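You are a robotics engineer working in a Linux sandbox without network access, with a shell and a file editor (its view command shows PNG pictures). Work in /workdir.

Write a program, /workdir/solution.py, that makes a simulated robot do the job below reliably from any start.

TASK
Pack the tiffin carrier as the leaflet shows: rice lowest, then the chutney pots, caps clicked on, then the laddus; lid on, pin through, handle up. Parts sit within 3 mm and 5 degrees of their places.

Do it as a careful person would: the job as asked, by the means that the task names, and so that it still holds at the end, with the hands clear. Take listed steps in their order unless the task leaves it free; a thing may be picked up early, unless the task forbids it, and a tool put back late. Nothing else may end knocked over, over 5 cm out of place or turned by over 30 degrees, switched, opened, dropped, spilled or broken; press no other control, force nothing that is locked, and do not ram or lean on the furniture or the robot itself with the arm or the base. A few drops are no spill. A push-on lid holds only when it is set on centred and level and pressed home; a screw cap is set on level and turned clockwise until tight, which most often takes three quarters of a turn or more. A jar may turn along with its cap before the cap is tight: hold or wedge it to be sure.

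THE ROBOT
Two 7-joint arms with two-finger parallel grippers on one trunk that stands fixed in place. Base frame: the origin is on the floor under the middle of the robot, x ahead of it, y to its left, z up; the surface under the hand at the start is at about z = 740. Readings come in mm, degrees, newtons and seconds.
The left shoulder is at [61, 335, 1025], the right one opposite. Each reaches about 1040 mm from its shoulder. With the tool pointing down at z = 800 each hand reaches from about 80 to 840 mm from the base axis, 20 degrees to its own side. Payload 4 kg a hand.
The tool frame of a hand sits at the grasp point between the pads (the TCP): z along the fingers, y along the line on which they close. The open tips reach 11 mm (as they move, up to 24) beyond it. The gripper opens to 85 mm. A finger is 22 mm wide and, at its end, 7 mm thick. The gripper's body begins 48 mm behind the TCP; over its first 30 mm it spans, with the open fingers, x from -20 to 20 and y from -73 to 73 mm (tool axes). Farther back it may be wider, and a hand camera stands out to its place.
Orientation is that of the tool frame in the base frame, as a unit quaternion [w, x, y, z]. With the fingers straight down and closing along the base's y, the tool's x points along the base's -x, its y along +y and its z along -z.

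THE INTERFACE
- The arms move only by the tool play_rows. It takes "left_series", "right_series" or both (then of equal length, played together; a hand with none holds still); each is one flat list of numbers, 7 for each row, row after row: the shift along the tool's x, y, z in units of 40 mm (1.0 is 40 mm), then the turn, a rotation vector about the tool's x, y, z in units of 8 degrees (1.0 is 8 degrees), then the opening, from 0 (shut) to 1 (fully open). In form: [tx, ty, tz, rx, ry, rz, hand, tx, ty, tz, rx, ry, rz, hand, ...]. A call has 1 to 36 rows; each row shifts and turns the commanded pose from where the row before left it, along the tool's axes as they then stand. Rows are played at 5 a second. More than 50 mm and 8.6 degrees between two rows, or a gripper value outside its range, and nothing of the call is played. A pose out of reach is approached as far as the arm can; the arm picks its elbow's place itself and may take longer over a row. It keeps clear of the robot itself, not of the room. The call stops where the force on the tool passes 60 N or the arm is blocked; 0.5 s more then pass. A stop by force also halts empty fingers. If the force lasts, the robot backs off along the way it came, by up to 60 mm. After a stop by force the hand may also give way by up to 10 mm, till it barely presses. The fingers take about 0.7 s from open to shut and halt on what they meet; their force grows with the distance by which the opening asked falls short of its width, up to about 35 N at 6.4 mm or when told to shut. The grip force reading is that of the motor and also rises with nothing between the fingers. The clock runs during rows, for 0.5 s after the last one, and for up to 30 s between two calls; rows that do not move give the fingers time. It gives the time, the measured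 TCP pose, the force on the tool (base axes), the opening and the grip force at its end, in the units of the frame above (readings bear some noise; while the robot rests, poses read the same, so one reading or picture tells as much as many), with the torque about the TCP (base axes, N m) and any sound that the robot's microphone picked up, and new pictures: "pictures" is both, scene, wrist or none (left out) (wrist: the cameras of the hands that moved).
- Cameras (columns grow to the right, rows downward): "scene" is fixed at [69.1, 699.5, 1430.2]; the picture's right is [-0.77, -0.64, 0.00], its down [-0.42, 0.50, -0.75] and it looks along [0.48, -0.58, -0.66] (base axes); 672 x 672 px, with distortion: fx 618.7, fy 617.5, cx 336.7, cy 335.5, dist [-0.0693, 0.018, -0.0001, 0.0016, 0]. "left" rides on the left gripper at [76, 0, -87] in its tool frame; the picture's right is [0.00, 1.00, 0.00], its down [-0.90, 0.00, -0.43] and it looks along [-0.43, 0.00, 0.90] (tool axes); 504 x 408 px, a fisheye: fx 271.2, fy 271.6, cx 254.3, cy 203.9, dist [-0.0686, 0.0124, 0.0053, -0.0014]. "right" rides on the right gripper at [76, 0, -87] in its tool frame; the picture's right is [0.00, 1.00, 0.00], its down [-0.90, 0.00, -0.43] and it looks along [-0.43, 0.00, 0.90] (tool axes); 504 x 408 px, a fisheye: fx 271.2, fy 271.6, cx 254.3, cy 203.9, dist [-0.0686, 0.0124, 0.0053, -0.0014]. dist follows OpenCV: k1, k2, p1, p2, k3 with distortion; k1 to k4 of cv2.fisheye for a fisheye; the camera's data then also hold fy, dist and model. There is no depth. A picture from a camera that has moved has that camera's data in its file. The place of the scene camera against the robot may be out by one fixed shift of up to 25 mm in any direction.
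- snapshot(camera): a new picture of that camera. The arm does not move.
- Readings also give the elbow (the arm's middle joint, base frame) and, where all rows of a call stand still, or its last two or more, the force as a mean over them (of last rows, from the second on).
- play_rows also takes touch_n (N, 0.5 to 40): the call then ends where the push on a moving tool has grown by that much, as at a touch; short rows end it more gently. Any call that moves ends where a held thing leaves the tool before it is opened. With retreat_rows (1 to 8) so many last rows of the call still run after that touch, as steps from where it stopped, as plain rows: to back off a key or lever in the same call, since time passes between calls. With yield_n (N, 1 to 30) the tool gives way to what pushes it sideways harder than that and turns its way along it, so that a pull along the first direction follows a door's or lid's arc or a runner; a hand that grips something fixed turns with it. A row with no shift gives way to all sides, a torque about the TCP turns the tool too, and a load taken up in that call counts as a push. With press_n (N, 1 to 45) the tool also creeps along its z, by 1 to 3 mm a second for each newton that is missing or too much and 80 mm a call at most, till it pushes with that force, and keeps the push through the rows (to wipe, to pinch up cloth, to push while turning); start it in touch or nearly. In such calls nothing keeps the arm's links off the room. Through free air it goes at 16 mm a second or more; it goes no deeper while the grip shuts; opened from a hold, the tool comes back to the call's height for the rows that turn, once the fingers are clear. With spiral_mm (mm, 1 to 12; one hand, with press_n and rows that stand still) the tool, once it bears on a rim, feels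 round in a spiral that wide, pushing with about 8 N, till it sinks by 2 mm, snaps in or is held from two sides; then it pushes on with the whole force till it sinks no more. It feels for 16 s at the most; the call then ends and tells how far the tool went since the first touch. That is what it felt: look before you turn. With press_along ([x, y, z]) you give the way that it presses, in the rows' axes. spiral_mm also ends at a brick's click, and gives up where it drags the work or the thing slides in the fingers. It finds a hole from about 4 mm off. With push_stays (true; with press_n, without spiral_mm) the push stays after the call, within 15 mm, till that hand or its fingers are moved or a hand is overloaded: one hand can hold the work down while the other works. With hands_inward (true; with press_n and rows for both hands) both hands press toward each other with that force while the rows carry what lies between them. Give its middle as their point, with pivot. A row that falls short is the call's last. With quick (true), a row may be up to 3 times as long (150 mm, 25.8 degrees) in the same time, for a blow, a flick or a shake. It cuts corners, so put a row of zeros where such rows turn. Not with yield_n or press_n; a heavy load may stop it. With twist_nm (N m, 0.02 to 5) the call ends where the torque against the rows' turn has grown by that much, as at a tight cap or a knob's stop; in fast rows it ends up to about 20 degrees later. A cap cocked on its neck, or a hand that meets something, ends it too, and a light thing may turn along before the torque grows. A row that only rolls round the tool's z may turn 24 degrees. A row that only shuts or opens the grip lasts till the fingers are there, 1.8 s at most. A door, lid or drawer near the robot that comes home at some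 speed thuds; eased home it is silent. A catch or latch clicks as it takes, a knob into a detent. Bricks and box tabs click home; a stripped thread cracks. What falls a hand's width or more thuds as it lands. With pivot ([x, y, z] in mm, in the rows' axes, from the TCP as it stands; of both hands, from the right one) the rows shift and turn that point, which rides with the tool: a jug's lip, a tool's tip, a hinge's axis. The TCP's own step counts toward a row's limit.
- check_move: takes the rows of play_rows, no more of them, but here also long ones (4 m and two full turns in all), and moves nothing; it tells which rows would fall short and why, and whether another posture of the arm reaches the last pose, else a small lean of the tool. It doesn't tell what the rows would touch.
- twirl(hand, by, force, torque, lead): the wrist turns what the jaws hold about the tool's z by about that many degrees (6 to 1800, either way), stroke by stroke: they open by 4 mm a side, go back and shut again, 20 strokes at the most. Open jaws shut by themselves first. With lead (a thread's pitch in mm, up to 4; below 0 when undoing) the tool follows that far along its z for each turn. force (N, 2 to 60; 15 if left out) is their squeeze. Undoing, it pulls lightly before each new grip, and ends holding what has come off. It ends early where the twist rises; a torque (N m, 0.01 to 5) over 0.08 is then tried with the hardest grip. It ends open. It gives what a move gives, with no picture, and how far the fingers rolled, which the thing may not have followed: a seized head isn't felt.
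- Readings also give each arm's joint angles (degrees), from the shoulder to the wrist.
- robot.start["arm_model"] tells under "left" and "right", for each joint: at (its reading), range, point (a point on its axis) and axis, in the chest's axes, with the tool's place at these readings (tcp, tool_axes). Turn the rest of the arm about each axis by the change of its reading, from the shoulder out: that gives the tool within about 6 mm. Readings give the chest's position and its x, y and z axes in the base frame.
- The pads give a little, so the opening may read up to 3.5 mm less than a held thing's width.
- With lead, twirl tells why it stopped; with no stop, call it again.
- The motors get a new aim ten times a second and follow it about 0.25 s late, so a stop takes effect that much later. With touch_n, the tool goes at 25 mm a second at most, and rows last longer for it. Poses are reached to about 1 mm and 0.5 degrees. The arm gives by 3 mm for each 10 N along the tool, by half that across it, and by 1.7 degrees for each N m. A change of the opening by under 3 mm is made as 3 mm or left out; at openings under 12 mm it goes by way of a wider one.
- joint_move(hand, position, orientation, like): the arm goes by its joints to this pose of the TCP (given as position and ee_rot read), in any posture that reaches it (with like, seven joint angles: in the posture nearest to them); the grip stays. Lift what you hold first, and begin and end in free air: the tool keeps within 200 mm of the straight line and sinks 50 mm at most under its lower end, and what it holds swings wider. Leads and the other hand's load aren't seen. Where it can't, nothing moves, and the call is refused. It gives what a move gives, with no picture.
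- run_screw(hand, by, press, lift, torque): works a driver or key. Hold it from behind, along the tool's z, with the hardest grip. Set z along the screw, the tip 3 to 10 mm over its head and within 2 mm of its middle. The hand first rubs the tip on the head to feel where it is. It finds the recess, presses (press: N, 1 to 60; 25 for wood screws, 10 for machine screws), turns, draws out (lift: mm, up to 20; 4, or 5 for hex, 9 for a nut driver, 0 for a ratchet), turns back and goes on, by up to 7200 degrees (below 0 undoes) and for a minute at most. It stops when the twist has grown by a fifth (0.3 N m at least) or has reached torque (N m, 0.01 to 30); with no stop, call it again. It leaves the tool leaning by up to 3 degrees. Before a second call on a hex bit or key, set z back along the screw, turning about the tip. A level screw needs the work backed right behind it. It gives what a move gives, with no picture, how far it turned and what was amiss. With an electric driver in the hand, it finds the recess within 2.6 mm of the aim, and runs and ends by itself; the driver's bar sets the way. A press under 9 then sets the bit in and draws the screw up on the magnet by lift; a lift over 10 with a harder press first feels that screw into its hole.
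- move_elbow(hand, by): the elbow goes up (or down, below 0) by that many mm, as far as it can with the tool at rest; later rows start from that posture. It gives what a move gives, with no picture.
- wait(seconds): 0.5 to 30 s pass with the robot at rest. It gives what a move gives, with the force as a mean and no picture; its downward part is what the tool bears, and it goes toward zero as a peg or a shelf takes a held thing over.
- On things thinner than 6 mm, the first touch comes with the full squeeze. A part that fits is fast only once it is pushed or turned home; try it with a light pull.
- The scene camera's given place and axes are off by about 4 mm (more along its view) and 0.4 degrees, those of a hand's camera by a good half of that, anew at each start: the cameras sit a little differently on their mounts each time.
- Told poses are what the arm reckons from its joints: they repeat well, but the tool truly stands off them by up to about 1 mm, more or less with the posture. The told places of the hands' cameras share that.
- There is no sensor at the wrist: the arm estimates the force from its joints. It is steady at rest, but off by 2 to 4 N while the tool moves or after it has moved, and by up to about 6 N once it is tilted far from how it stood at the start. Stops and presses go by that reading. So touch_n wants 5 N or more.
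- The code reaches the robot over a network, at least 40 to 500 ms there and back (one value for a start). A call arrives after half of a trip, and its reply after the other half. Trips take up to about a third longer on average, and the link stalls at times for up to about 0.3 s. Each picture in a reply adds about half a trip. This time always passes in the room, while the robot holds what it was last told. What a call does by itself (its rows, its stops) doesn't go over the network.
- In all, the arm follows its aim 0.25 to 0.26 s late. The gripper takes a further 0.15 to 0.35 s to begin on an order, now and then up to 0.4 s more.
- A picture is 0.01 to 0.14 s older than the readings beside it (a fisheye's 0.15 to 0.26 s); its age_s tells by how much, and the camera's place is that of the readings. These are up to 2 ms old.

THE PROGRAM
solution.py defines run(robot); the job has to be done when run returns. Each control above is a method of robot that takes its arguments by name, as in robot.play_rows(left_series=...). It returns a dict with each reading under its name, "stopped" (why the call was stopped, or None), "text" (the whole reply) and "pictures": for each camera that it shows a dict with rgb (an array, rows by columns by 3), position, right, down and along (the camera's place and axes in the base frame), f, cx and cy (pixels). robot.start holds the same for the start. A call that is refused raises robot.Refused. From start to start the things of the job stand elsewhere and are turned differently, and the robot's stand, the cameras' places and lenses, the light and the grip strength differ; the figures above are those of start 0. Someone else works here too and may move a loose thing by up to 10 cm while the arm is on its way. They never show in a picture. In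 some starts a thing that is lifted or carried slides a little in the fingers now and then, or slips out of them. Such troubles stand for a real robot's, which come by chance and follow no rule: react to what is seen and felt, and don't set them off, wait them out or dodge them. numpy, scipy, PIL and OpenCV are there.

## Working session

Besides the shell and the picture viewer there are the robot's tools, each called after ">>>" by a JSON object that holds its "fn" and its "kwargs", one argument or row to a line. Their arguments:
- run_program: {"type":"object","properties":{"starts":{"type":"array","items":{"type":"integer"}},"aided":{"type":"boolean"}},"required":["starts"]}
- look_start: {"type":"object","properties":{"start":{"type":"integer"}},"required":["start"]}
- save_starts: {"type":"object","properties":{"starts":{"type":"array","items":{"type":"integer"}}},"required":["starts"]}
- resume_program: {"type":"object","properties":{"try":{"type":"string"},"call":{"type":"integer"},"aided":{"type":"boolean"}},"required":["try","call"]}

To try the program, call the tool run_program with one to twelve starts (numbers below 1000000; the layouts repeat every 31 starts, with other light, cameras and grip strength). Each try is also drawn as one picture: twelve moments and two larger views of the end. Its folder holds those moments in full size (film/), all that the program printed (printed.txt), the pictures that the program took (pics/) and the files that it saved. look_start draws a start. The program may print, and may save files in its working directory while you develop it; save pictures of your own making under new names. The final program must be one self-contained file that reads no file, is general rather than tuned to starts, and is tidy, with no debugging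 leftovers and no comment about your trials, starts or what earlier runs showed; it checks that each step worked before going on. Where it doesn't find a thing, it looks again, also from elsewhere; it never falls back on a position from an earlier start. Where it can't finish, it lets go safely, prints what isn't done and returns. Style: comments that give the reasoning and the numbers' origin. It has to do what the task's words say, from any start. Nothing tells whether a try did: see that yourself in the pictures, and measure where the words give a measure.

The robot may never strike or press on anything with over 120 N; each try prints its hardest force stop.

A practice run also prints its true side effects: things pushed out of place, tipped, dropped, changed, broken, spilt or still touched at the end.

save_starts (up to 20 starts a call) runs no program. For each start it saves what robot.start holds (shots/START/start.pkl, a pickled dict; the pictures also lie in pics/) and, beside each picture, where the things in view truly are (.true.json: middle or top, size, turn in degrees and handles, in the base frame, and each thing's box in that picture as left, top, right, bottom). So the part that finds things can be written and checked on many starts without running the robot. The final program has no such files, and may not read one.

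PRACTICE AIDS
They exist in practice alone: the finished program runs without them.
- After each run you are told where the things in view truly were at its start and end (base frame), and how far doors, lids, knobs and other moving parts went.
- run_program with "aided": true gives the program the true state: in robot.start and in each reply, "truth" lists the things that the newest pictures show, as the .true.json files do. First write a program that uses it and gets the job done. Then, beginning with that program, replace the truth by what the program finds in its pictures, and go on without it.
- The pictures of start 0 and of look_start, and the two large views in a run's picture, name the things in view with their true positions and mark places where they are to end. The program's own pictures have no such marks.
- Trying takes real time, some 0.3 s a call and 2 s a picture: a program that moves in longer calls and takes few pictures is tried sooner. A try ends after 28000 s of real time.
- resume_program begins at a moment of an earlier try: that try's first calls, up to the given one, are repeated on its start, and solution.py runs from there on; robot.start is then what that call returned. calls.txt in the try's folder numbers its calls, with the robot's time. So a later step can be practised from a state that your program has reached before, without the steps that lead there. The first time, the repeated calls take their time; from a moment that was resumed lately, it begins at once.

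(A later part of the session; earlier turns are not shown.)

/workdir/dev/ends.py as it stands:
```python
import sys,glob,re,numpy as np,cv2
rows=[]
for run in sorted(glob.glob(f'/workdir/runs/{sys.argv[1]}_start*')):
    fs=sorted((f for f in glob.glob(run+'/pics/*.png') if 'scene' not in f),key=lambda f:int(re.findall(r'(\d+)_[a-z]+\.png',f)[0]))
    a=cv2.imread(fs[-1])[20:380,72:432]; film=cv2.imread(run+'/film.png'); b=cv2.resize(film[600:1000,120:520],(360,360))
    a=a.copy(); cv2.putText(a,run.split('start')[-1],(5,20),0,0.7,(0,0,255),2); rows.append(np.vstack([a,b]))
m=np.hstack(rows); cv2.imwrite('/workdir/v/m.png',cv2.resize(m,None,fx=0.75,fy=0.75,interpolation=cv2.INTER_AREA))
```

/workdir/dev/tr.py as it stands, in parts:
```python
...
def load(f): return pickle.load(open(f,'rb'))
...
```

View /workdir/v/m.png

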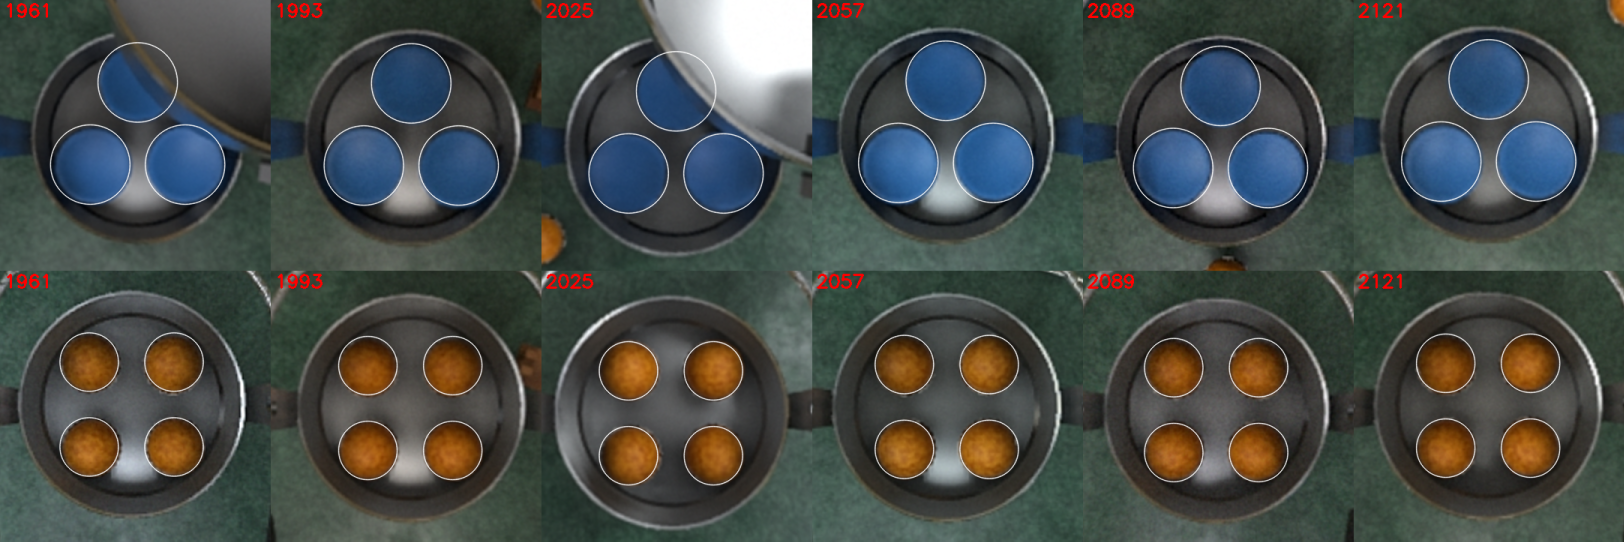

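>>> {"fn": "run_program", "kwargs": {
  "starts": [2153,2185,2218,2254,2289,2324]
}}

```text
start 2153: the program ran to its end; ended at 2790 s after 967 calls; force stops 0; side effects: none; picture: runs/071_start2153/film.png
truly, at the start (base frame, mm): tiffin frame middle [605.0, 113.0, 843.0], turned -95.0 degrees; rice tier middle [537.0, 300.0, 767.0], turned -96.0 degrees; tiffin tier middle [717.0, 287.0, 767.0], turned -87.0 degrees; tiffin tier middle [715.0, 478.0, 767.0], turned -97.0 degrees; chutney pot middle [742.0, 30.0, 755.0], turned 118.0 degrees; chutney pot middle [782.0, -286.0, 755.0], turned -126.0 degrees; chutney pot middle [589.0, -252.0, 755.0], turned 51.0 degrees; laddu middle [536.0, -8.0, 759.0], turned 88.0 degrees; laddu middle [889.0, -103.0, 759.0], turned 13.0 degrees; laddu middle [586.0, -82.0, 759.0], turned -51.0 degrees; laddu middle [701.0, -281.0, 759.0], turned 161.0 degrees; tiffin lid middle [500.0, 562.0, 755.0], turned 50.0 degrees; locking pin middle [507.0, -190.0, 746.0], turned -92.0 degrees; blue pot cap middle [458.0, -68.0, 745.0], turned -60.0 degrees; blue pot cap middle [595.0, -351.0, 745.0], turned 28.0 degrees; blue pot cap middle [458.0, -249.0, 745.0], turned -158.0 degrees
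truly, at the end (base frame, mm): tiffin frame middle [527.0, 110.0, 843.0], turned -75.0 degrees; rice tier middle [527.0, 111.0, 770.0], turned -99.0 degrees; tiffin tier middle [526.0, 111.0, 870.0], turned -87.0 degrees; tiffin tier middle [528.0, 112.0, 820.0], turned -100.0 degrees; tiffin lid middle [527.0, 111.0, 908.0], turned 55.0 degrees; locking pin middle [526.0, 111.0, 927.0], turned -74.0 degrees
the right arm was stopped in row 7 (right hand): the held thing left the tool
the left arm was stopped in row 7 (left hand): the held thing left the tool
the right arm was stopped in row 12 (right hand): the held thing left the tool
the right arm was stopped in row 20 (right hand): the held thing left the tool
the right arm was stopped in row 11 (right hand): the held thing left the tool

start 2185: the program ran to its end; ended at 1508 s after 607 calls; force stops 0; side effects: none; picture: runs/071_start2185/film.png
truly, at the start (base frame, mm): tiffin frame middle [596.0, -113.0, 843.0], turned -88.0 degrees; rice tier middle [462.0, 74.0, 767.0], turned -91.0 degrees; tiffin tier middle [640.0, 97.0, 767.0], turned -87.0 degrees; tiffin tier middle [677.0, 279.0, 767.0], turned -74.0 degrees; chutney pot middle [773.0, -287.0, 755.0], turned 44.0 degrees; chutney pot middle [467.0, -85.0, 755.0], turned -33.0 degrees; chutney pot middle [572.0, -537.0, 755.0], turned -133.0 degrees; laddu middle [785.0, -124.0, 759.0], turned -91.0 degrees; laddu middle [860.0, -349.0, 759.0], turned -6.0 degrees; laddu middle [429.0, -226.0, 759.0], turned -75.0 degrees; laddu middle [488.0, -473.0, 759.0], turned 133.0 degrees; tiffin lid middle [501.0, 283.0, 755.0], turned -88.0 degrees; locking pin middle [690.0, -314.0, 751.0], turned 103.0 degrees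; blue pot cap middle [481.0, -555.0, 745.0], turned -152.0 degrees; blue pot cap middle [496.0, -386.0, 745.0], turned -7.0 degrees; blue pot cap middle [564.0, -288.0, 745.0], turned -168.0 degrees
truly, at the end (base frame, mm): tiffin frame middle [597.0, -112.0, 843.0], turned -88.0 degrees; rice tier middle [598.0, -112.0, 770.0], turned -95.0 degrees; tiffin tier middle [599.0, -111.0, 820.0], turned -93.0 degrees; tiffin tier middle [597.0, -112.0, 870.0], turned -79.0 degrees; laddu middle [570.0, -141.0, 868.0], turned 68.0 degrees; laddu middle [625.0, -83.0, 868.0], turned 20.0 degrees; laddu middle [568.0, -85.0, 868.0], turned -74.0 degrees; laddu middle [627.0, -140.0, 868.0], turned 168.0 degrees; tiffin lid middle [597.0, -112.0, 908.0], turned -171.0 degrees; locking pin middle [597.0, -112.0, 927.0], turned -88.0 degrees

start 2218: the program ran to its end; ended at 2396 s after 998 calls; force stops 0; side effects: none; picture: runs/071_start2218/film.png
truly, at the start (base frame, mm): tiffin frame middle [482.0, 83.0, 843.0], turned -17.0 degrees; rice tier middle [459.0, 300.0, 767.0], turned -111.0 degrees; tiffin tier middle [717.0, 97.0, 767.0], turned -168.0 degrees; tiffin tier middle [656.0, 384.0, 767.0], turned 114.0 degrees; chutney pot middle [523.0, -50.0, 755.0], turned -90.0 degrees; chutney pot middle [485.0, -346.0, 755.0], turned 149.0 degrees; chutney pot middle [477.0, -161.0, 755.0], turned 49.0 degrees; laddu middle [658.0, 236.0, 759.0], turned 46.0 degrees; laddu middle [581.0, -110.0, 759.0], turned -167.0 degrees; laddu middle [583.0, -342.0, 759.0], turned 39.0 degrees; laddu middle [590.0, -224.0, 759.0], turned 80.0 degrees; tiffin lid middle [461.0, 526.0, 755.0], turned 19.0 degrees; locking pin middle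 [809.0, -94.0, 746.0], turned 128.0 degrees; blue pot cap middle [439.0, -73.0, 745.0], turned -16.0 degrees; blue pot cap middle [674.0, -364.0, 745.0], turned 173.0 degrees; blue pot cap middle [437.0, -257.0, 745.0], turned 92.0 degrees
truly, at the end (base frame, mm): tiffin frame middle [465.0, 97.0, 843.0], turned -56.0 degrees; rice tier middle [464.0, 97.0, 770.0], turned -120.0 degrees; tiffin tier middle [463.0, 97.0, 820.0], turned 9.0 degrees; tiffin tier middle [466.0, 97.0, 872.0], turned 115.0 degrees; tiffin lid middle [463.0, 98.0, 909.0], turned 15.0 degrees; locking pin middle [465.0, 98.0, 927.0], turned -56.0 degrees
something is in the way of the tier
the white pot has slid in the fingers
the right arm was stopped in row 10 (right hand): the held thing left the tool
the left arm was stopped in row 15 (left hand): the held thing left the tool

start 2254: the program ran to its end; ended at 1883 s after 680 calls; force stops 0; side effects: none; picture: runs/071_start2254/film.png
truly, at the start (base frame, mm): tiffin frame middle [559.0, -74.0, 843.0], turned 176.0 degrees; rice tier middle [477.0, 135.0, 767.0], turned -74.0 degrees; tiffin tier middle [657.0, 144.0, 767.0], turned -96.0 degrees; tiffin tier middle [652.0, 329.0, 767.0], turned -83.0 degrees; chutney pot middle [424.0, -48.0, 755.0], turned -117.0 degrees; chutney pot middle [461.0, -562.0, 755.0], turned 169.0 degrees; chutney pot middle [514.0, -402.0, 755.0], turned -105.0 degrees; laddu middle [592.0, -242.0, 759.0], turned -90.0 degrees; laddu middle [740.0, -59.0, 759.0], turned -100.0 degrees; laddu middle [737.0, -132.0, 759.0], turned 105.0 degrees; laddu middle [660.0, -531.0, 759.0], turned 22.0 degrees; tiffin lid middle [474.0, 344.0, 755.0], turned -89.0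 degrees; locking pin middle [789.0, -448.0, 757.0], turned -175.0 degrees; blue pot cap middle [487.0, -202.0, 745.0], turned 127.0 degrees; blue pot cap middle [543.0, -567.0, 745.0], turned 63.0 degrees; blue pot cap middle [767.0, -432.0, 746.0], turned -101.0 degrees
truly, at the end (base frame, mm): tiffin frame middle [568.0, -54.0, 843.0], turned -84.0 degrees; tiffin tier middle [569.0, -53.0, 820.0], turned -109.0 degrees; tiffin tier middle [568.0, -53.0, 870.0], turned -85.0 degrees; tiffin lid middle [568.0, -54.0, 908.0], turned -83.0 degrees; locking pin middle [568.0, -53.0, 927.0], turned -83.0 degrees
the right arm can't reach its goal
the right arm can't reach its goal

start 2289: the program ran to its end; ended at 1972 s after 718 calls; force stops 0; side effects: none; picture: runs/071_start2289/film.png
truly, at the start (base frame, mm): tiffin frame middle [557.0, -83.0, 843.0], turned 127.0 degrees; rice tier middle [485.0, 143.0, 767.0], turned -87.0 degrees; tiffin tier middle [655.0, 136.0, 767.0], turned -87.0 degrees; tiffin tier middle [658.0, 345.0, 767.0], turned -67.0 degrees; chutney pot middle [710.0, -399.0, 755.0], turned 153.0 degrees; chutney pot middle [598.0, -577.0, 755.0], turned 111.0 degrees; chutney pot middle [406.0, -397.0, 755.0], turned -39.0 degrees; laddu middle [599.0, -251.0, 759.0], turned 43.0 degrees; laddu middle [756.0, -22.0, 759.0], turned 33.0 degrees; laddu middle [565.0, -389.0, 759.0], turned -89.0 degrees; laddu middle [452.0, -275.0, 759.0], turned 121.0 degrees; tiffin lid middle [467.0, 330.0, 755.0], turned -89.0 degrees; locking pin middle [850.0, -176.0, 746.0], turned 113.0 degrees; blue pot cap middle [403.0, -133.0, 745.0], turned -102.0 degrees; blue pot cap middle [524.0, -283.0, 745.0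], turned 83.0 degrees; blue pot cap middle [509.0, -498.0, 745.0], turned 151.0 degrees
truly, at the end (base frame, mm): tiffin frame middle [556.0, -85.0, 843.0], turned -84.0 degrees; rice tier middle [556.0, -84.0, 770.0], turned -150.0 degrees; tiffin tier middle [557.0, -85.0, 820.0], turned -88.0 degrees; tiffin tier middle [556.0, -86.0, 870.0], turned -69.0 degrees; tiffin lid middle [556.0, -84.0, 908.0], turned -83.0 degrees; locking pin middle [556.0, -84.0, 927.0], turned -84.0 degrees
something is in the way of the rice tier

start 2324: the program ran to its end; ended at 2516 s after 1004 calls; force stops 0; side effects: none; picture: runs/071_start2324/film.png
truly, at the start (base frame, mm): tiffin frame middle [568.0, 50.0, 843.0], turned -90.0 degrees; rice tier middle [474.0, 218.0, 767.0], turned -93.0 degrees; tiffin tier middle [710.0, 234.0, 767.0], turned -74.0 degrees; tiffin tier middle [675.0, 419.0, 767.0], turned -81.0 degrees; chutney pot middle [724.0, 100.0, 755.0], turned 77.0 degrees; chutney pot middle [458.0, -127.0, 755.0], turned 19.0 degrees; chutney pot middle [554.0, -161.0, 755.0], turned 129.0 degrees; laddu middle [435.0, -310.0, 759.0], turned 40.0 degrees; laddu middle [443.0, -388.0, 759.0], turned -52.0 degrees; laddu middle [672.0, -251.0, 759.0], turned 60.0 degrees; laddu middle [573.0, -355.0, 759.0], turned -87.0 degrees; tiffin lid middle [449.0, 407.0, 755.0], turned -141.0 degrees; locking pin middle [881.0, -195.0, 746.0], turned 96.0 degrees; blue pot cap middle [443.0, 62.0, 745.0], turned -142.0 degrees; blue pot cap middle [531.0, -262.0, 745.0], turned -144.0 degrees; blue pot cap middle [672.0, -397.0, 745.0], turned 127.0 degrees
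truly, at the end (base frame, mm): tiffin frame middle [599.0, 3.0, 843.0], turned -80.0 degrees; rice tier middle [599.0, 4.0, 770.0], turned -150.0 degrees; tiffin tier middle [600.0, 4.0, 870.0], turned -72.0 degrees; tiffin tier middle [599.0, 3.0, 820.0], turned -79.0 degrees; tiffin lid middle [599.0, 3.0, 908.0], turned -142.0 degrees; locking pin middle [598.0, 3.0, 927.0], turned -79.0 degrees
the right arm was stopped in row 11 (right hand): the held thing left the tool
the left arm was stopped in row 17 (left hand): the held thing left the tool
the left arm was stopped in row 4 (left hand): the held thing left the tool
the laddu has left the hand
```

```bash
cd /workdir/dev; python3 - <<'EOF'
import json
d=json.load(open('end_more.json'))
d.update({'2153':(527,110,-75),'2185':(597,-112,-88),'2218':(465,97,-56),'2254':(568,-54,-84),'2289':(556,-85,-84),'2324':(599,3,-80)})
json.dump(d,open('end_more.json','w'))
EOF
python3 ends.py 071; cp ../v/m.png ../v/e.png; python3 inner.py 071
```

```text
2153  | caps pic  567_left 0.2 1.5 1.2 | laddus pic 898_right 0.5 0.2 1.0 1.1
2185  | caps pic 417_right 0.8 1.0 2.4 | laddus pic 589_right 0.7 0.4 0.6 1.0
2218  | caps pic 523_right 1.1 0.7 0.9 | laddus pic 934_right 4.0 3.8 1.2 3.5
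2254  | caps pic 483_right 1.1 0.2 1.2 | laddus pic 648_right 1.6 2.2 0.9 1.0
2289  | caps pic 438_right 0.4 1.4 2.2 | laddus pic 648_right 0.9 0.2 1.0 0.5
2324  | caps pic 421_right 0.6 0.8 1.1 | laddus pic  965_left 0.7 2.4 2.0 1.5
```

View /workdir/v/e.png

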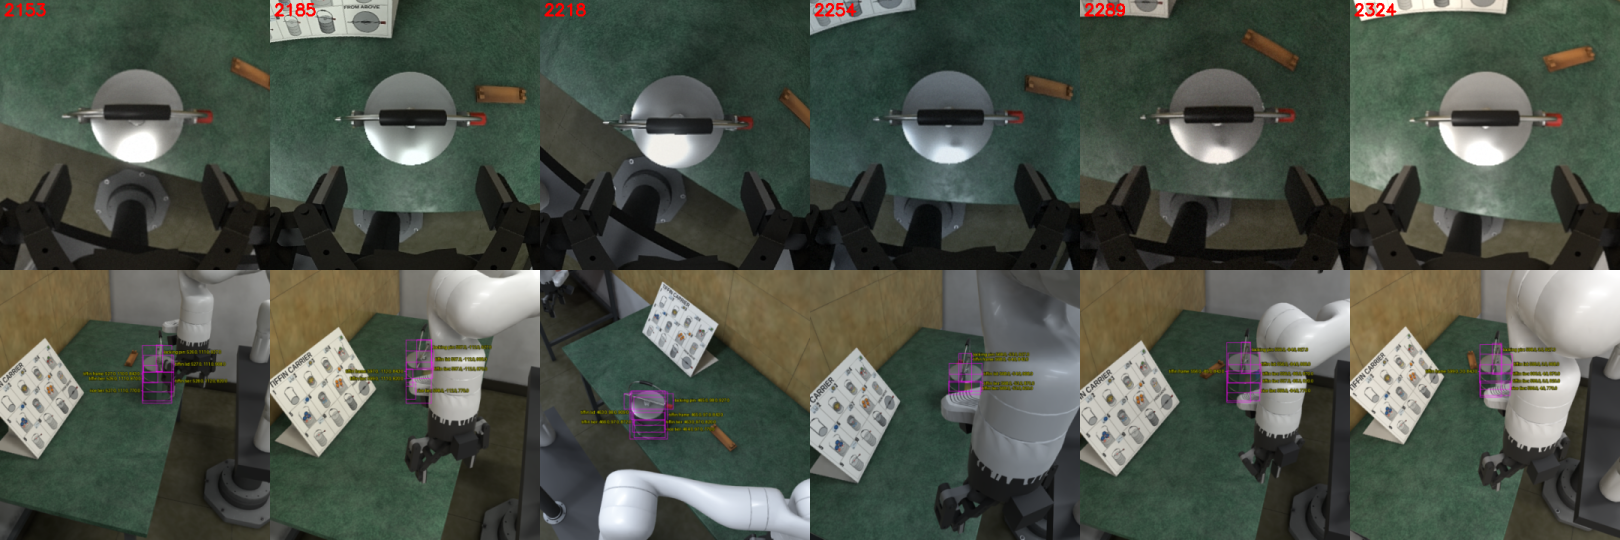

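View /workdir/v/m.png

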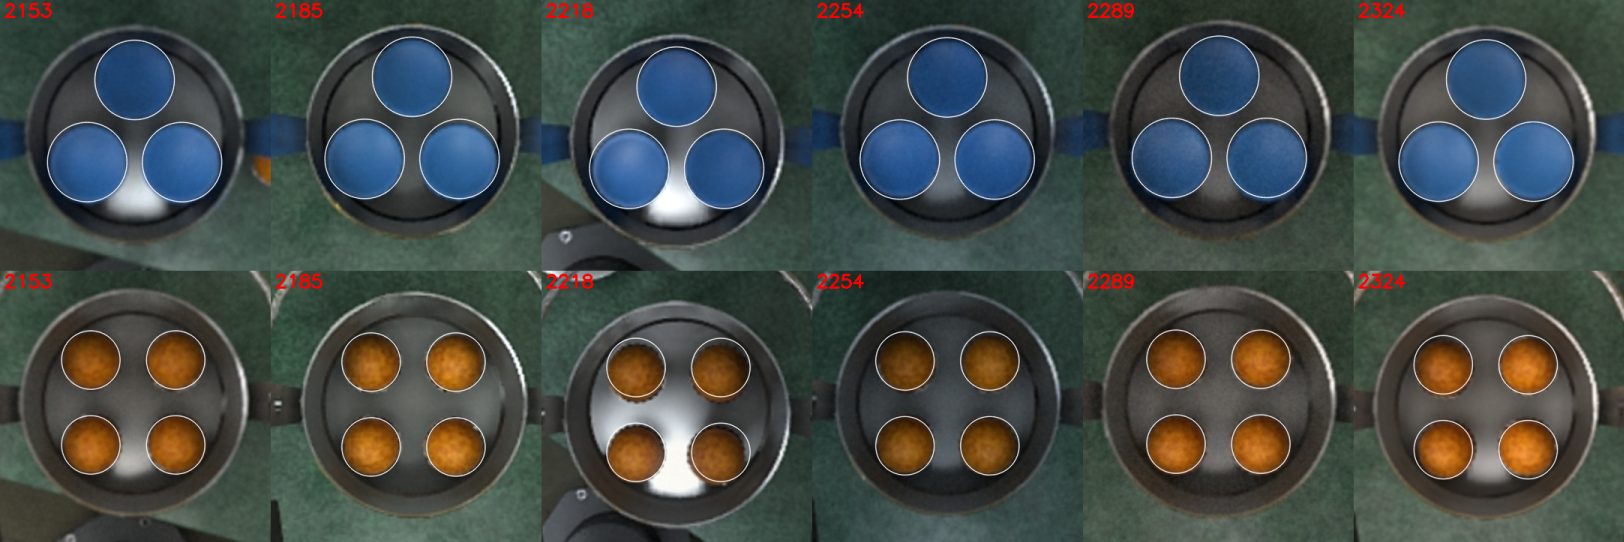

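```bash
cd /workdir/dev; cat pl.py; python3 pl.py 071_start2218 500 998 | cut -c1-150 | head -220
```

```text
import json,glob,re,sys,numpy as np
run=sys.argv[1]; a,b=(int(sys.argv[2]),int(sys.argv[3])) if len(sys.argv)>2 else (0,9999)
fs=sorted((f for f in glob.glob(f'/workdir/runs/{run}/pics/*.json') if 'scene' not in f),key=lambda f:int(re.findall(r'(\d+)_[a-z]+\.json',f)[0]))
rows=[(int(re.findall(r'(\d+)_[a-z]+\.json',f)[0]),f.split('_')[-1][0],np.round(json.load(open(f))['position']).astype(int)) for f in fs]
if len(sys.argv)>2: print(' | '.join(f'{n}{h} {p[0]},{p[1]},{p[2]}' for n,h,p in rows if a<=n<=b))
else:
    last=-99
    for i,(n,h,p) in enumerate(rows):
        if h=='l' and p[2]>1140 and p[1]>450 and n-last>25: print('survey at',n,'after',[r[0] for r in rows[max(i-6,0):i]]); last=n
500r 444,-120,869 | 502r 444,-120,869 | 506r 444,71,1125 | 509r 469,15,976 | 523r 464,97,1129 | 528l 590,383,1136 | 532l 590,383,967 | 534l 590,383,90
```

```bash
cd /workdir/dev; python3 pl.py 071_start2218 500 998; sed -n 520,600p ../runs/071_start2218/calls.txt | cut -c1-200
```

```text
500r 444,-120,869 | 502r 444,-120,869 | 506r 444,71,1125 | 509r 469,15,976 | 523r 464,97,1129 | 528l 590,383,1136 | 532l 590,383,967 | 534l 590,383,906 | 536l 590,383,906 | 541l 465,96,1135 | 544l 397,97,1034 | 551l 463,97,1128 | 562l 464,96,1128 | 574l 464,96,1128 | 585l 463,96,1128 | 590r 600,-373,1128 | 594r 601,-375,942 | 596r 601,-375,881 | 598r 601,-375,881 | 602r 463,96,1128 | 605r 537,78,1015 | 611r 465,96,1128 | 614r 535,79,1016 | 619r 465,97,1129 | 622r 537,78,1015 | 627r 465,96,1128 | 630r 537,76,1016 | 636r 463,98,1128 | 640r 593,-188,1130 | 644r 594,-187,942 | 646r 593,-188,882 | 650r 593,-188,882 | 656l 452,488,1148 | 658l 656,572,1147 | 660l 672,133,1148 | 662l 462,202,1148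 | 664l 548,405,1127 | 667l 549,255,1128 | 671r 450,-488,1149 | 673r 654,-570,1146 | 676r 668,-132,1147 | 678r 460,-201,1148 | 680r 547,-405,1128 | 683r 547,-255,1128 | 688r 488,-263,938 | 690r 604,-263,938 | 693r 584,-148,938 | 697l 464,96,1128 | 699l 510,126,1127 | 701l 415,121,1129 | 703l 467,40,1127 | 708r 615,-202,1109 | 712r 616,-201,922 | 715r 616,-202,862 | 717r 616,-202,862 | 720r 584,-139,868 | 721r 584,-139,868 | 729r 488,-254,939 | 731r 604,-253,937 | 733r 583,-140,938 | 735r 514,-263,1114 | 740r 512,-263,928 | 743r 513,-263,868 | 751r 488,-254,937 | 753r 604,-254,938 | 756r 583,-140,938 | 760l 462,95,1126 | 762l 509,126,1128 | 764l 414,121,1128 | 766l 466,40,1128 | 771r 463,98,1126 | 775r 554,-176,1129 | 779r 553,-175,942 | 781r 552,-175,882 | 785r 553,-175,882 | 788r 463,97,1128 | 791r 476,170,1016 | 797r 463,96,1128 | 799r 645,227,1127 | 803r 681,262,942 | 805r 681,263,883 | 809r 682,262,882 | 812r 453,87,1128 | 815r 389,114,1016 | 822r 462,98,1128 | 834r 462,98,1128 | 846r 462,97,1128 | 849r 578,-146,1128 | 853r 576,-147,942 | 855r 577,-145,882 | 859r 577,-145,882 | 864r 414,38,1128 | 867r 450,23,1016 | 874r 464,97,1128 | 878l 525,572,1107 | 882l 523,573,928 | 884l 524,571,869 | 886l 524,571,868 | 892l 439,557,1148 | 894l 626,671,1148 | 896l 712,228,1148 | 898l 494,263,1147 | 900l 548,483,1128 | 903l 572,335,1128 | 908r 436,-557,1148 | 910r 624,-671,1148 | 912r 710,-226,1146 | 914r 494,-262,1148 | 916r 547,-484,1126 | 919r 570,-335,1128 | 923l 464,95,1127 | 925l 509,128,1128 | 927l 413,120,1128 | 929l 466,41,1129 | 934r 464,96,1129 | 938l 637,334,1107 | 942l 637,334,928 | 944l 636,333,868 | 946l 636,333,868 | 949l 463,95,1105 | 952l 527,139,1045 | 960l 463,95,1127 | 971l 463,96,1128 | 973l 642,83,1115 | 977l 693,56,894 | 979l 691,58,832 | 981l 691,58,832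 | 984l 577,-33,1115 | 989l 576,-32,866
520 1264.7 s snapshot
521 1268.8 s play_rows
522 1269.7 s play_rows
523 1274.3 s play_rows
524 1276.0 s play_rows
525 1278.0 s play_rows
526 1279.6 s play_rows
527 1281.0 s play_rows
528 1282.6 s play_rows
529 1284.9 s play_rows
530 1289.1 s play_rows
531 1289.2 s snapshot
532 1291.6 s play_rows
533 1300.3 s joint_move
534 1305.3 s play_rows
535 1306.2 s move_elbow
536 1306.3 s snapshot
537 1309.1 s play_rows
538 1313.3 s play_rows
539 1317.5 s play_rows
540 1317.6 s snapshot
541 1321.4 s play_rows
542 1321.5 s snapshot
543 1323.3 s play_rows
544 1323.4 s snapshot
545 1328.9 s play_rows
546 1331.4 s play_rows
547 1331.5 s snapshot
548 1333.4 s play_rows
549 1338.0 s play_rows
550 1338.0 s snapshot
551 1339.9 s play_rows
552 1342.0 s play_rows
553 1343.5 s play_rows
554 1345.9 s play_rows
555 1347.9 s play_rows
556 1347.9 s snapshot
557 1349.8 s play_rows
558 1354.4 s play_rows
559 1354.4 s snapshot
560 1356.5 s play_rows
561 1358.4 s play_rows
562 1360.8 s play_rows
563 1362.8 s play_rows
564 1362.8 s snapshot
565 1364.7 s play_rows
566 1369.3 s play_rows
567 1369.3 s snapshot
568 1371.4 s play_rows
569 1373.2 s play_rows
570 1375.5 s play_rows
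571 1377.5 s play_rows
572 1377.6 s snapshot
573 1379.4 s play_rows
574 1384.0 s play_rows
575 1384.1 s snapshot
576 1386.1 s play_rows
577 1388.1 s play_rows
578 1390.1 s play_rows
579 1392.4 s play_rows
580 1395.2 s play_rows
581 1395.3 s snapshot
582 1399.3 s play_rows
583 1401.0 s move_elbow
584 1401.0 s snapshot
585 1403.9 s play_rows
586 1408.0 s play_rows
587 1412.4 s play_rows
588 1412.5 s snapshot
589 1416.1 s play_rows
590 1416.2 s snapshot
591 1418.0 s play_rows
592 1419.4 s play_rows
593 1420.9 s play_rows
594 1421.0 s snapshot
595 1423.6 s play_rows
596 1425.2 s play_rows
597 1428.9 s play_rows
598 1431.8 s joint_move
599 1435.2 s play_rows
600 1435.3 s snapshot
```

```bash
cd /workdir/dev; cat mp.py; python3 mp.py 071_start2218 523 544 551 562 574 585 636 934 960; sed -n 1,120p s3.py
```

```text
import sys,glob,numpy as np,cv2
run=sys.argv[1]; ims=[]
for n in sys.argv[2:]:
    f=[f for f in glob.glob(f'/workdir/runs/{run}/pics/{int(n):03d}_*.png') if 'scene' not in f][0]
    im=cv2.imread(f); cv2.putText(im,n,(5,20),0,0.7,(0,0,255),2); ims.append(im)
while len(ims)%3: ims.append(0*ims[0])
cv2.imwrite('/workdir/v/m.png',np.vstack([np.hstack(ims[i:i+3]) for i in range(0,len(ims),3)]))
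# ----------------------------------------------------------------- cameras

# Colours as log(R/G) and log(B/G), less those of the table's green; measured on the things.
COLOURS = dict(table=(0, 0), grey=(0.29, 0.11), blue=(-0.4, 0.6), green=(-0.13, -0.6), rice=(0.4, -0.63),
               orange=(0.8, -1.2), red=(1.2, -0.2), wood=(0.68, -0.3))


class View:
    """A picture from a hand's fisheye camera, with the tool's pose and opening."""

    def __init__(self, picture, tool, width, mount, mount_error):
        self.rgb, self.tool, self.width = np.asarray(picture["rgb"]), tool, width
        u, _, vt = np.linalg.svd(np.array([picture[k] for k in ("right", "down", "along")], float).T)
        # The camera's place is counted from the tool's, so that what is seen fits the arm's readings.
        self.told = Pose(tool.out(mount), u @ vt)
        self.focal = np.array([picture["f"], picture["fy"]], float)
        self.centre = np.array([picture["cx"], picture["cy"]], float)
        self.k = np.array(picture["dist"], float)
        self.edge_maps = {}
        self.correct(mount_error)

    def correct(self, error):
        """Puts the camera off its told pose by a shift and a turn in its own axes."""
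        self.camera = self.told @ Pose(error[:3], turn(error[3:], 1))

    def lens(self, t2):
        k = self.k
        return 1 + t2 * (k[0] + t2 * (k[1] + t2 * (k[2] + t2 * k[3])))

    def project(self, points):
        q = self.camera.into(points)
        r = np.hypot(q[..., 0], q[..., 1]) + 1e-9
        t = np.minimum(np.arctan2(r, q[..., 2]), 1.5)
        return q[..., :2] * (t * self.lens(t * t) / r)[..., None] * self.focal + self.centre

    def hit(self, pixels, z):
        """Where the pixels' rays meet the level z."""
        d = (np.asarray(pixels, float) - self.centre) / self.focal
        t = bent = np.linalg.norm(d, axis=-1) + 1e-12
        for _ in range(8):
            t = bent / self.lens(t * t)
        rays = np.concatenate([d * (np.sin(t) / bent)[..., None], np.cos(t)[..., None]], -1) @ self.camera.R.T
        return self.camera.p + rays * ((z - self.camera.p[2]) / np.minimum(rays[..., 2], -1e-3))[..., None]

    def blank(self, mask, points):
        """Clears the mask where the convex body with these corners is seen."""
        cv2.fillConvexPoly(mask, cv2.convexHull(np.int32(np.round(self.project(points)))), 0)

    @cached_property
    def shown(self):
        """1 where the picture shows the room, 0 on the hand and outside the lens's circle."""
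        rows, columns = self.rgb.shape[:2]
        v, u = np.mgrid[:rows, :columns]
        mask = np.float32(np.hypot(u - columns / 2, v - rows / 2) < 0.545 * columns)
        mask[int(0.86 * rows):] = 0  # the palm
        mask[:2] = mask[:, :2] = mask[:, -2:] = 0
        corners = np.array(list(product((-1, 1), repeat=3)))
        for block in hand_blocks(round(self.width)):
            points = block[0] + corners @ block[1:]
            if points[:, 2].max() > -47:
                self.blank(mask, self.tool.out(points))
        return cv2.erode(mask, np.ones((3, 3)))

    def without(self, points):
        """The view with the convex body with these corners left out."""
        view = copy(self)
        view.shown, view.edge_maps = self.shown.copy(), {}
        self.blank(view.shown, points)
        return view

    @cached_property
    def tones(self):
        """Per pixel log(R/G), log(B/G) and log(G), less those of the table's green.

        Taking the table as the zero removes the light's and the camera's cast.
        """
        logs = np.log(cv2.GaussianBlur(self.rgb.astype(np.float32), (0, 0), 0.6) + 6)
        tones = np.dstack([logs[..., 0] - logs[..., 1], logs[..., 2] - logs[..., 1], logs[..., 1]])
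        sample = tones[(self.shown > 0) & (tones[..., 2] > 3.3)][::5]
        zero = np.array([-0.33, -0.19, 4.3])  # the table under white light
        for radius in (0.2, 0.12, 0.08, 0.08):
            near = sample[np.hypot(*(sample[:, :2] - zero[:2]).T) < radius]
            if len(near) > 200:
                zero = np.median(near, 0)
        return (tones - zero).astype(np.float32)

    @cached_property
    def shares(self):
        """For each colour, how surely (0 to 1) each pixel has it rather than another."""
        odds = {name: np.exp(-np.minimum(self.off(name) ** 2, 2) / 0.04) for name in COLOURS}
        total = sum(odds.values())
        return {name: value / total for name, value in odds.items()}

    def off(self, colour):
        u, v = COLOURS[colour]
        return np.hypot(self.tones[..., 0] - u, self.tones[..., 1] - v)

    def edges(self, colour, blur):
        """Per pixel the edge's strength (up to 1) and doubled direction, as a vector.

        Doubling makes dark-to-light and light-to-dark alike, as mirroring
        steel needs, and lets a pattern's edges cancel. With a colour, only
        the borders of that colour count.
        """
        if (colour, blur) not in self.edge_maps:
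            if blur:
                field = cv2.GaussianBlur(self.edges(colour, 0), (0, 0), blur) * np.hypot(1, blur / 1.3)
            else:
                image = self.tones
                if colour:
                    tint = np.float32(COLOURS[colour])
                    image = np.clip(image[..., :2] @ tint / (0.6 * tint @ tint), 0, 1) * 1.5
                dx, dy = (np.atleast_3d(cv2.Scharr(image, -1, *order, scale=1 / 32)) for order in ((1, 0), (0, 1)))
                field = np.dstack([(dx * dx - dy * dy).sum(2), 2 * (dx * dy).sum(2)])
                size = np.linalg.norm(field, axis=2) ** 0.5 + 1e-6
                field *= (self.shown / size / (size + 0.2))[..., None]  # the table's mottling stays under 0.05
            self.edge_maps[colour, blur] = np.float32(field)
        return self.edge_maps[colour, blur]

    def sample(self, image, points):
```

View /workdir/v/m.png

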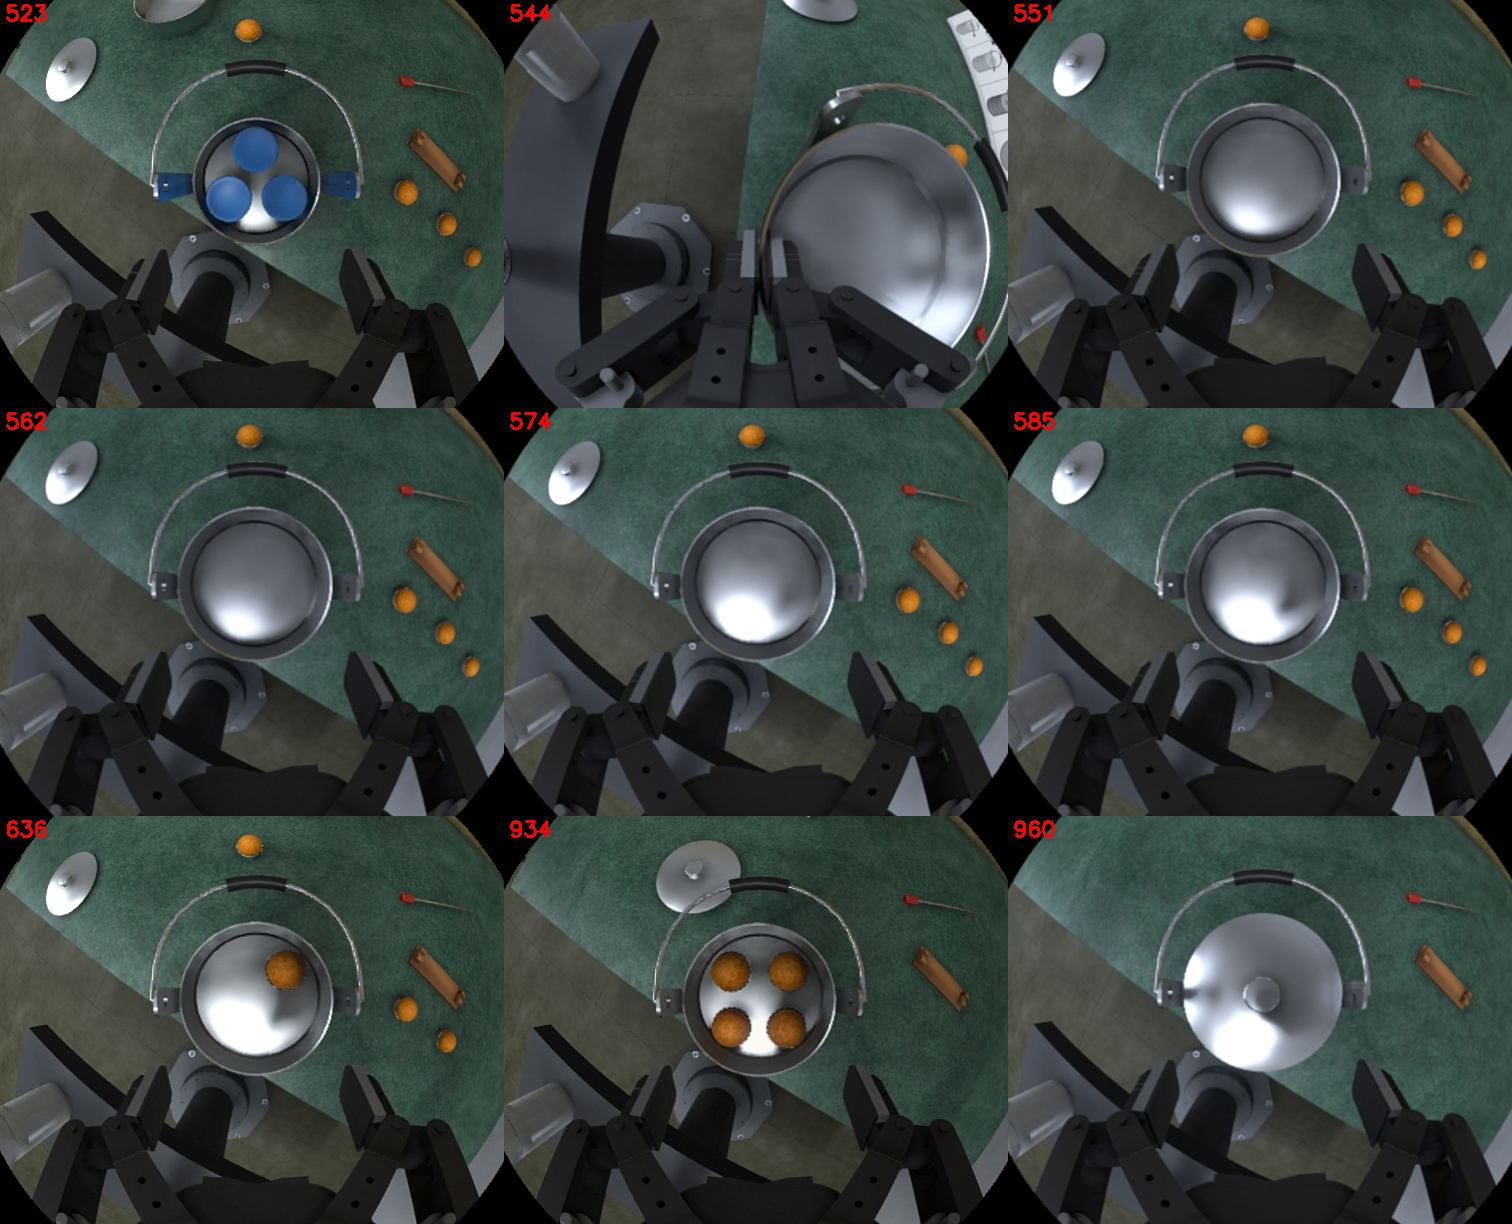

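```bash
cd /workdir/dev; ls ../runs/071_start2218/; wc ../runs/071_start2218/log.txt; head -c 1500 ../runs/071_start2218/log.txt; sed -n 1,110p s4.py
```

```text
calls.txt
film
film.png
pics
printed.txt
solution.py


# ------------------------------------------------------------------ things
# All sizes were measured on the things, in pictures and by the fingers' opening.

FLOOR, PITCH = 2.6, 50.0   # the lowest tier's foot stands this high, each next one by PITCH higher
TIER_FLOOR = 6.4           # a tier's floor over its foot
CAP_SEAT = 22.0            # a clicked cap's foot over its pot's
FRAME_TOP, HOLE_Z, HINGE_Z, UPRIGHT_X = 207.0, 188.5, 200.5, 73.0
HANDLE_REACH, FOLDED, RAISED = 99.7, -10.0, 90.0
PIN_TIP, PIN_HEAD, PIN_SLOPE = 195.5, 8.3, 1.55  # tip from the head's middle, head's radius, slope as it lies


def handle_line(degrees, raised):
    """Points of the handle's arch in frame axes, the handle raised from level by an angle."""
    x, y, _ = polar(1, np.asarray(degrees, float)).T
    return np.outer(79 * x, X) + np.outer(HANDLE_REACH * y ** 0.71, turn(X, raised) @ Y) + HINGE_Z * Z


def handle_outline(raised):
    wire = np.concatenate([np.arange(1, 10, 1.5), np.arange(11, 68, 3)])
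    return np.vstack([rod(handle_line(wire, raised), 1.9), rod(handle_line(180 - wire, raised), 1.9),
                      rod(handle_line(np.arange(74, 107, 4), raised), 5.5)])


def hoop(radius, x, count, **shape):
    """A ring about the x axis."""
    return ring(radius, x, count, **shape)[:, (2, 0, 1, 5, 3, 4, 6, 7)]


def pin_outline():
    """The pin's origin is the middle of its head, its x towards the tip."""
    return np.vstack([rod(np.outer(np.linspace(-10, 10, 10), X), PIN_HEAD),
                      rod(np.outer(np.linspace(18, PIN_TIP - 4, 36), X), 2.4),
                      *(hoop(PIN_HEAD - 0.5, x, 24) for x in (-12.5, 12.5))])


# `colour` fills the outline; `border` is the colour whose border the outline follows (None: any edge).
Kind = namedtuple("Kind", "count radius height outline colour border")
KINDS = {
    "frame": Kind(1, 71, 8, ring(71.7, 7.5, 96), None, None),
    "rice tier": Kind(1, 69, 55, ring(69.5, 54, 96), "rice", None),
    "lid": Kind(1, 69, 30, ring(69.6, 6.5, 96), None, None),
    "tier": Kind(2, 69, 55, ring(69.5, 54, 96), None, None),
    "laddu": Kind(4, 20.5, 40, ring(0, 22.3, 48, rounding=19.3), "orange", "orange"),
    "cap": Kind(3, 26.5, 11, ring(27, 11, 48, wall=10), "blue", "blue"),
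    "red pot": Kind(1, 23, 30, ring(22.5, 29, 48), "red", "red"),
    "green pot": Kind(1, 23, 30, ring(22.5, 29, 48), "green", "green"),
    "white pot": Kind(1, 23, 30, ring(22.5, 29, 48), "grey", None),
    "pin": Kind(1, PIN_HEAD, PIN_HEAD, pin_outline(), "red", None),
}
GLOBE = np.vstack([polar(np.sqrt(1 - z * z), range(0, 360, 10), z) for z in np.arange(-0.95, 1, 0.1)])  # even in area
SURE = 0.25  # mean edge strength: a true outline has 0.4 to 0.65, a chance one under 0.2


class Thing:
    """A loose thing; its pose is that of the middle of its foot."""

    sure, is_round = SURE, True

    def __init__(self, name, pose):
        self.name, self.kind, self.pose = name, KINDS[name], pose
        self.shape = name.split()[-1]
        self.outline, self.strength = self.kind.outline, 0.0

    @property
    def is_big(self):
        return self.kind.radius > 50

    def at(self, p, yaw):
        """Its pose as it rests at a place on the table."""
        return standing(p, yaw)

    def fit(self, views, freedoms):
        """Moves the thing to where the views show it. Returns whether they do."""
        pose, self.strength = fit_outline(self.outline, self.kind.border, self.pose, views, freedoms)
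        if self.strength > self.sure:
            self.pose = pose
        return self.strength > self.sure

    def refit(self, views, by):
        return self.fit(views, shifts(by, X, Y))

    def stays(self, views):
        """Whether the views show it within 3 mm of where it was."""
        p = self.pose.p
        return self.refit(views, 4) and apart(p, self.pose.p) < 3

    def still_there(self, view):
        """Whether a poor view, as one in the hand's shade, shows the thing where it is thought to be."""
        strength = fit_outline(self.outline, self.kind.border, self.pose, [view], shifts(3, X, Y))[1]
        return strength > 0.6 * self.sure or not self.in_view(view)

    def recheck(self, view):
        """Finds the thing where it has been put. Pots and laddus that are further off have to be packed anew."""
        return self.refit([view], 7) or self.shape not in ("pot", "laddu") and self.refit([view], 22)

    def in_view(self, view, share=0.3):
        return view.sample(view.shown, contour(self.outline, self.pose, view.camera.p)[0]).mean() > share

    def locate(self, views):
        """Finds the whole pose from a rough place."""
        return self.refit(views, 8)

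    def posts(self):
        steps = {"laddu": ((27, 20.5), (35, 16), (40, 9)), "lid": ((13, 69), (30, 14))}
        return placed(self.pose, np.array([(0, 0, *step) for step in
                                           steps.get(self.name, [(self.kind.height, self.kind.radius)])]))

    def underside(self):wc: ../runs/071_start2218/log.txt: No such file or directory
head: cannot open '../runs/071_start2218/log.txt' for reading: No such file or directory
```

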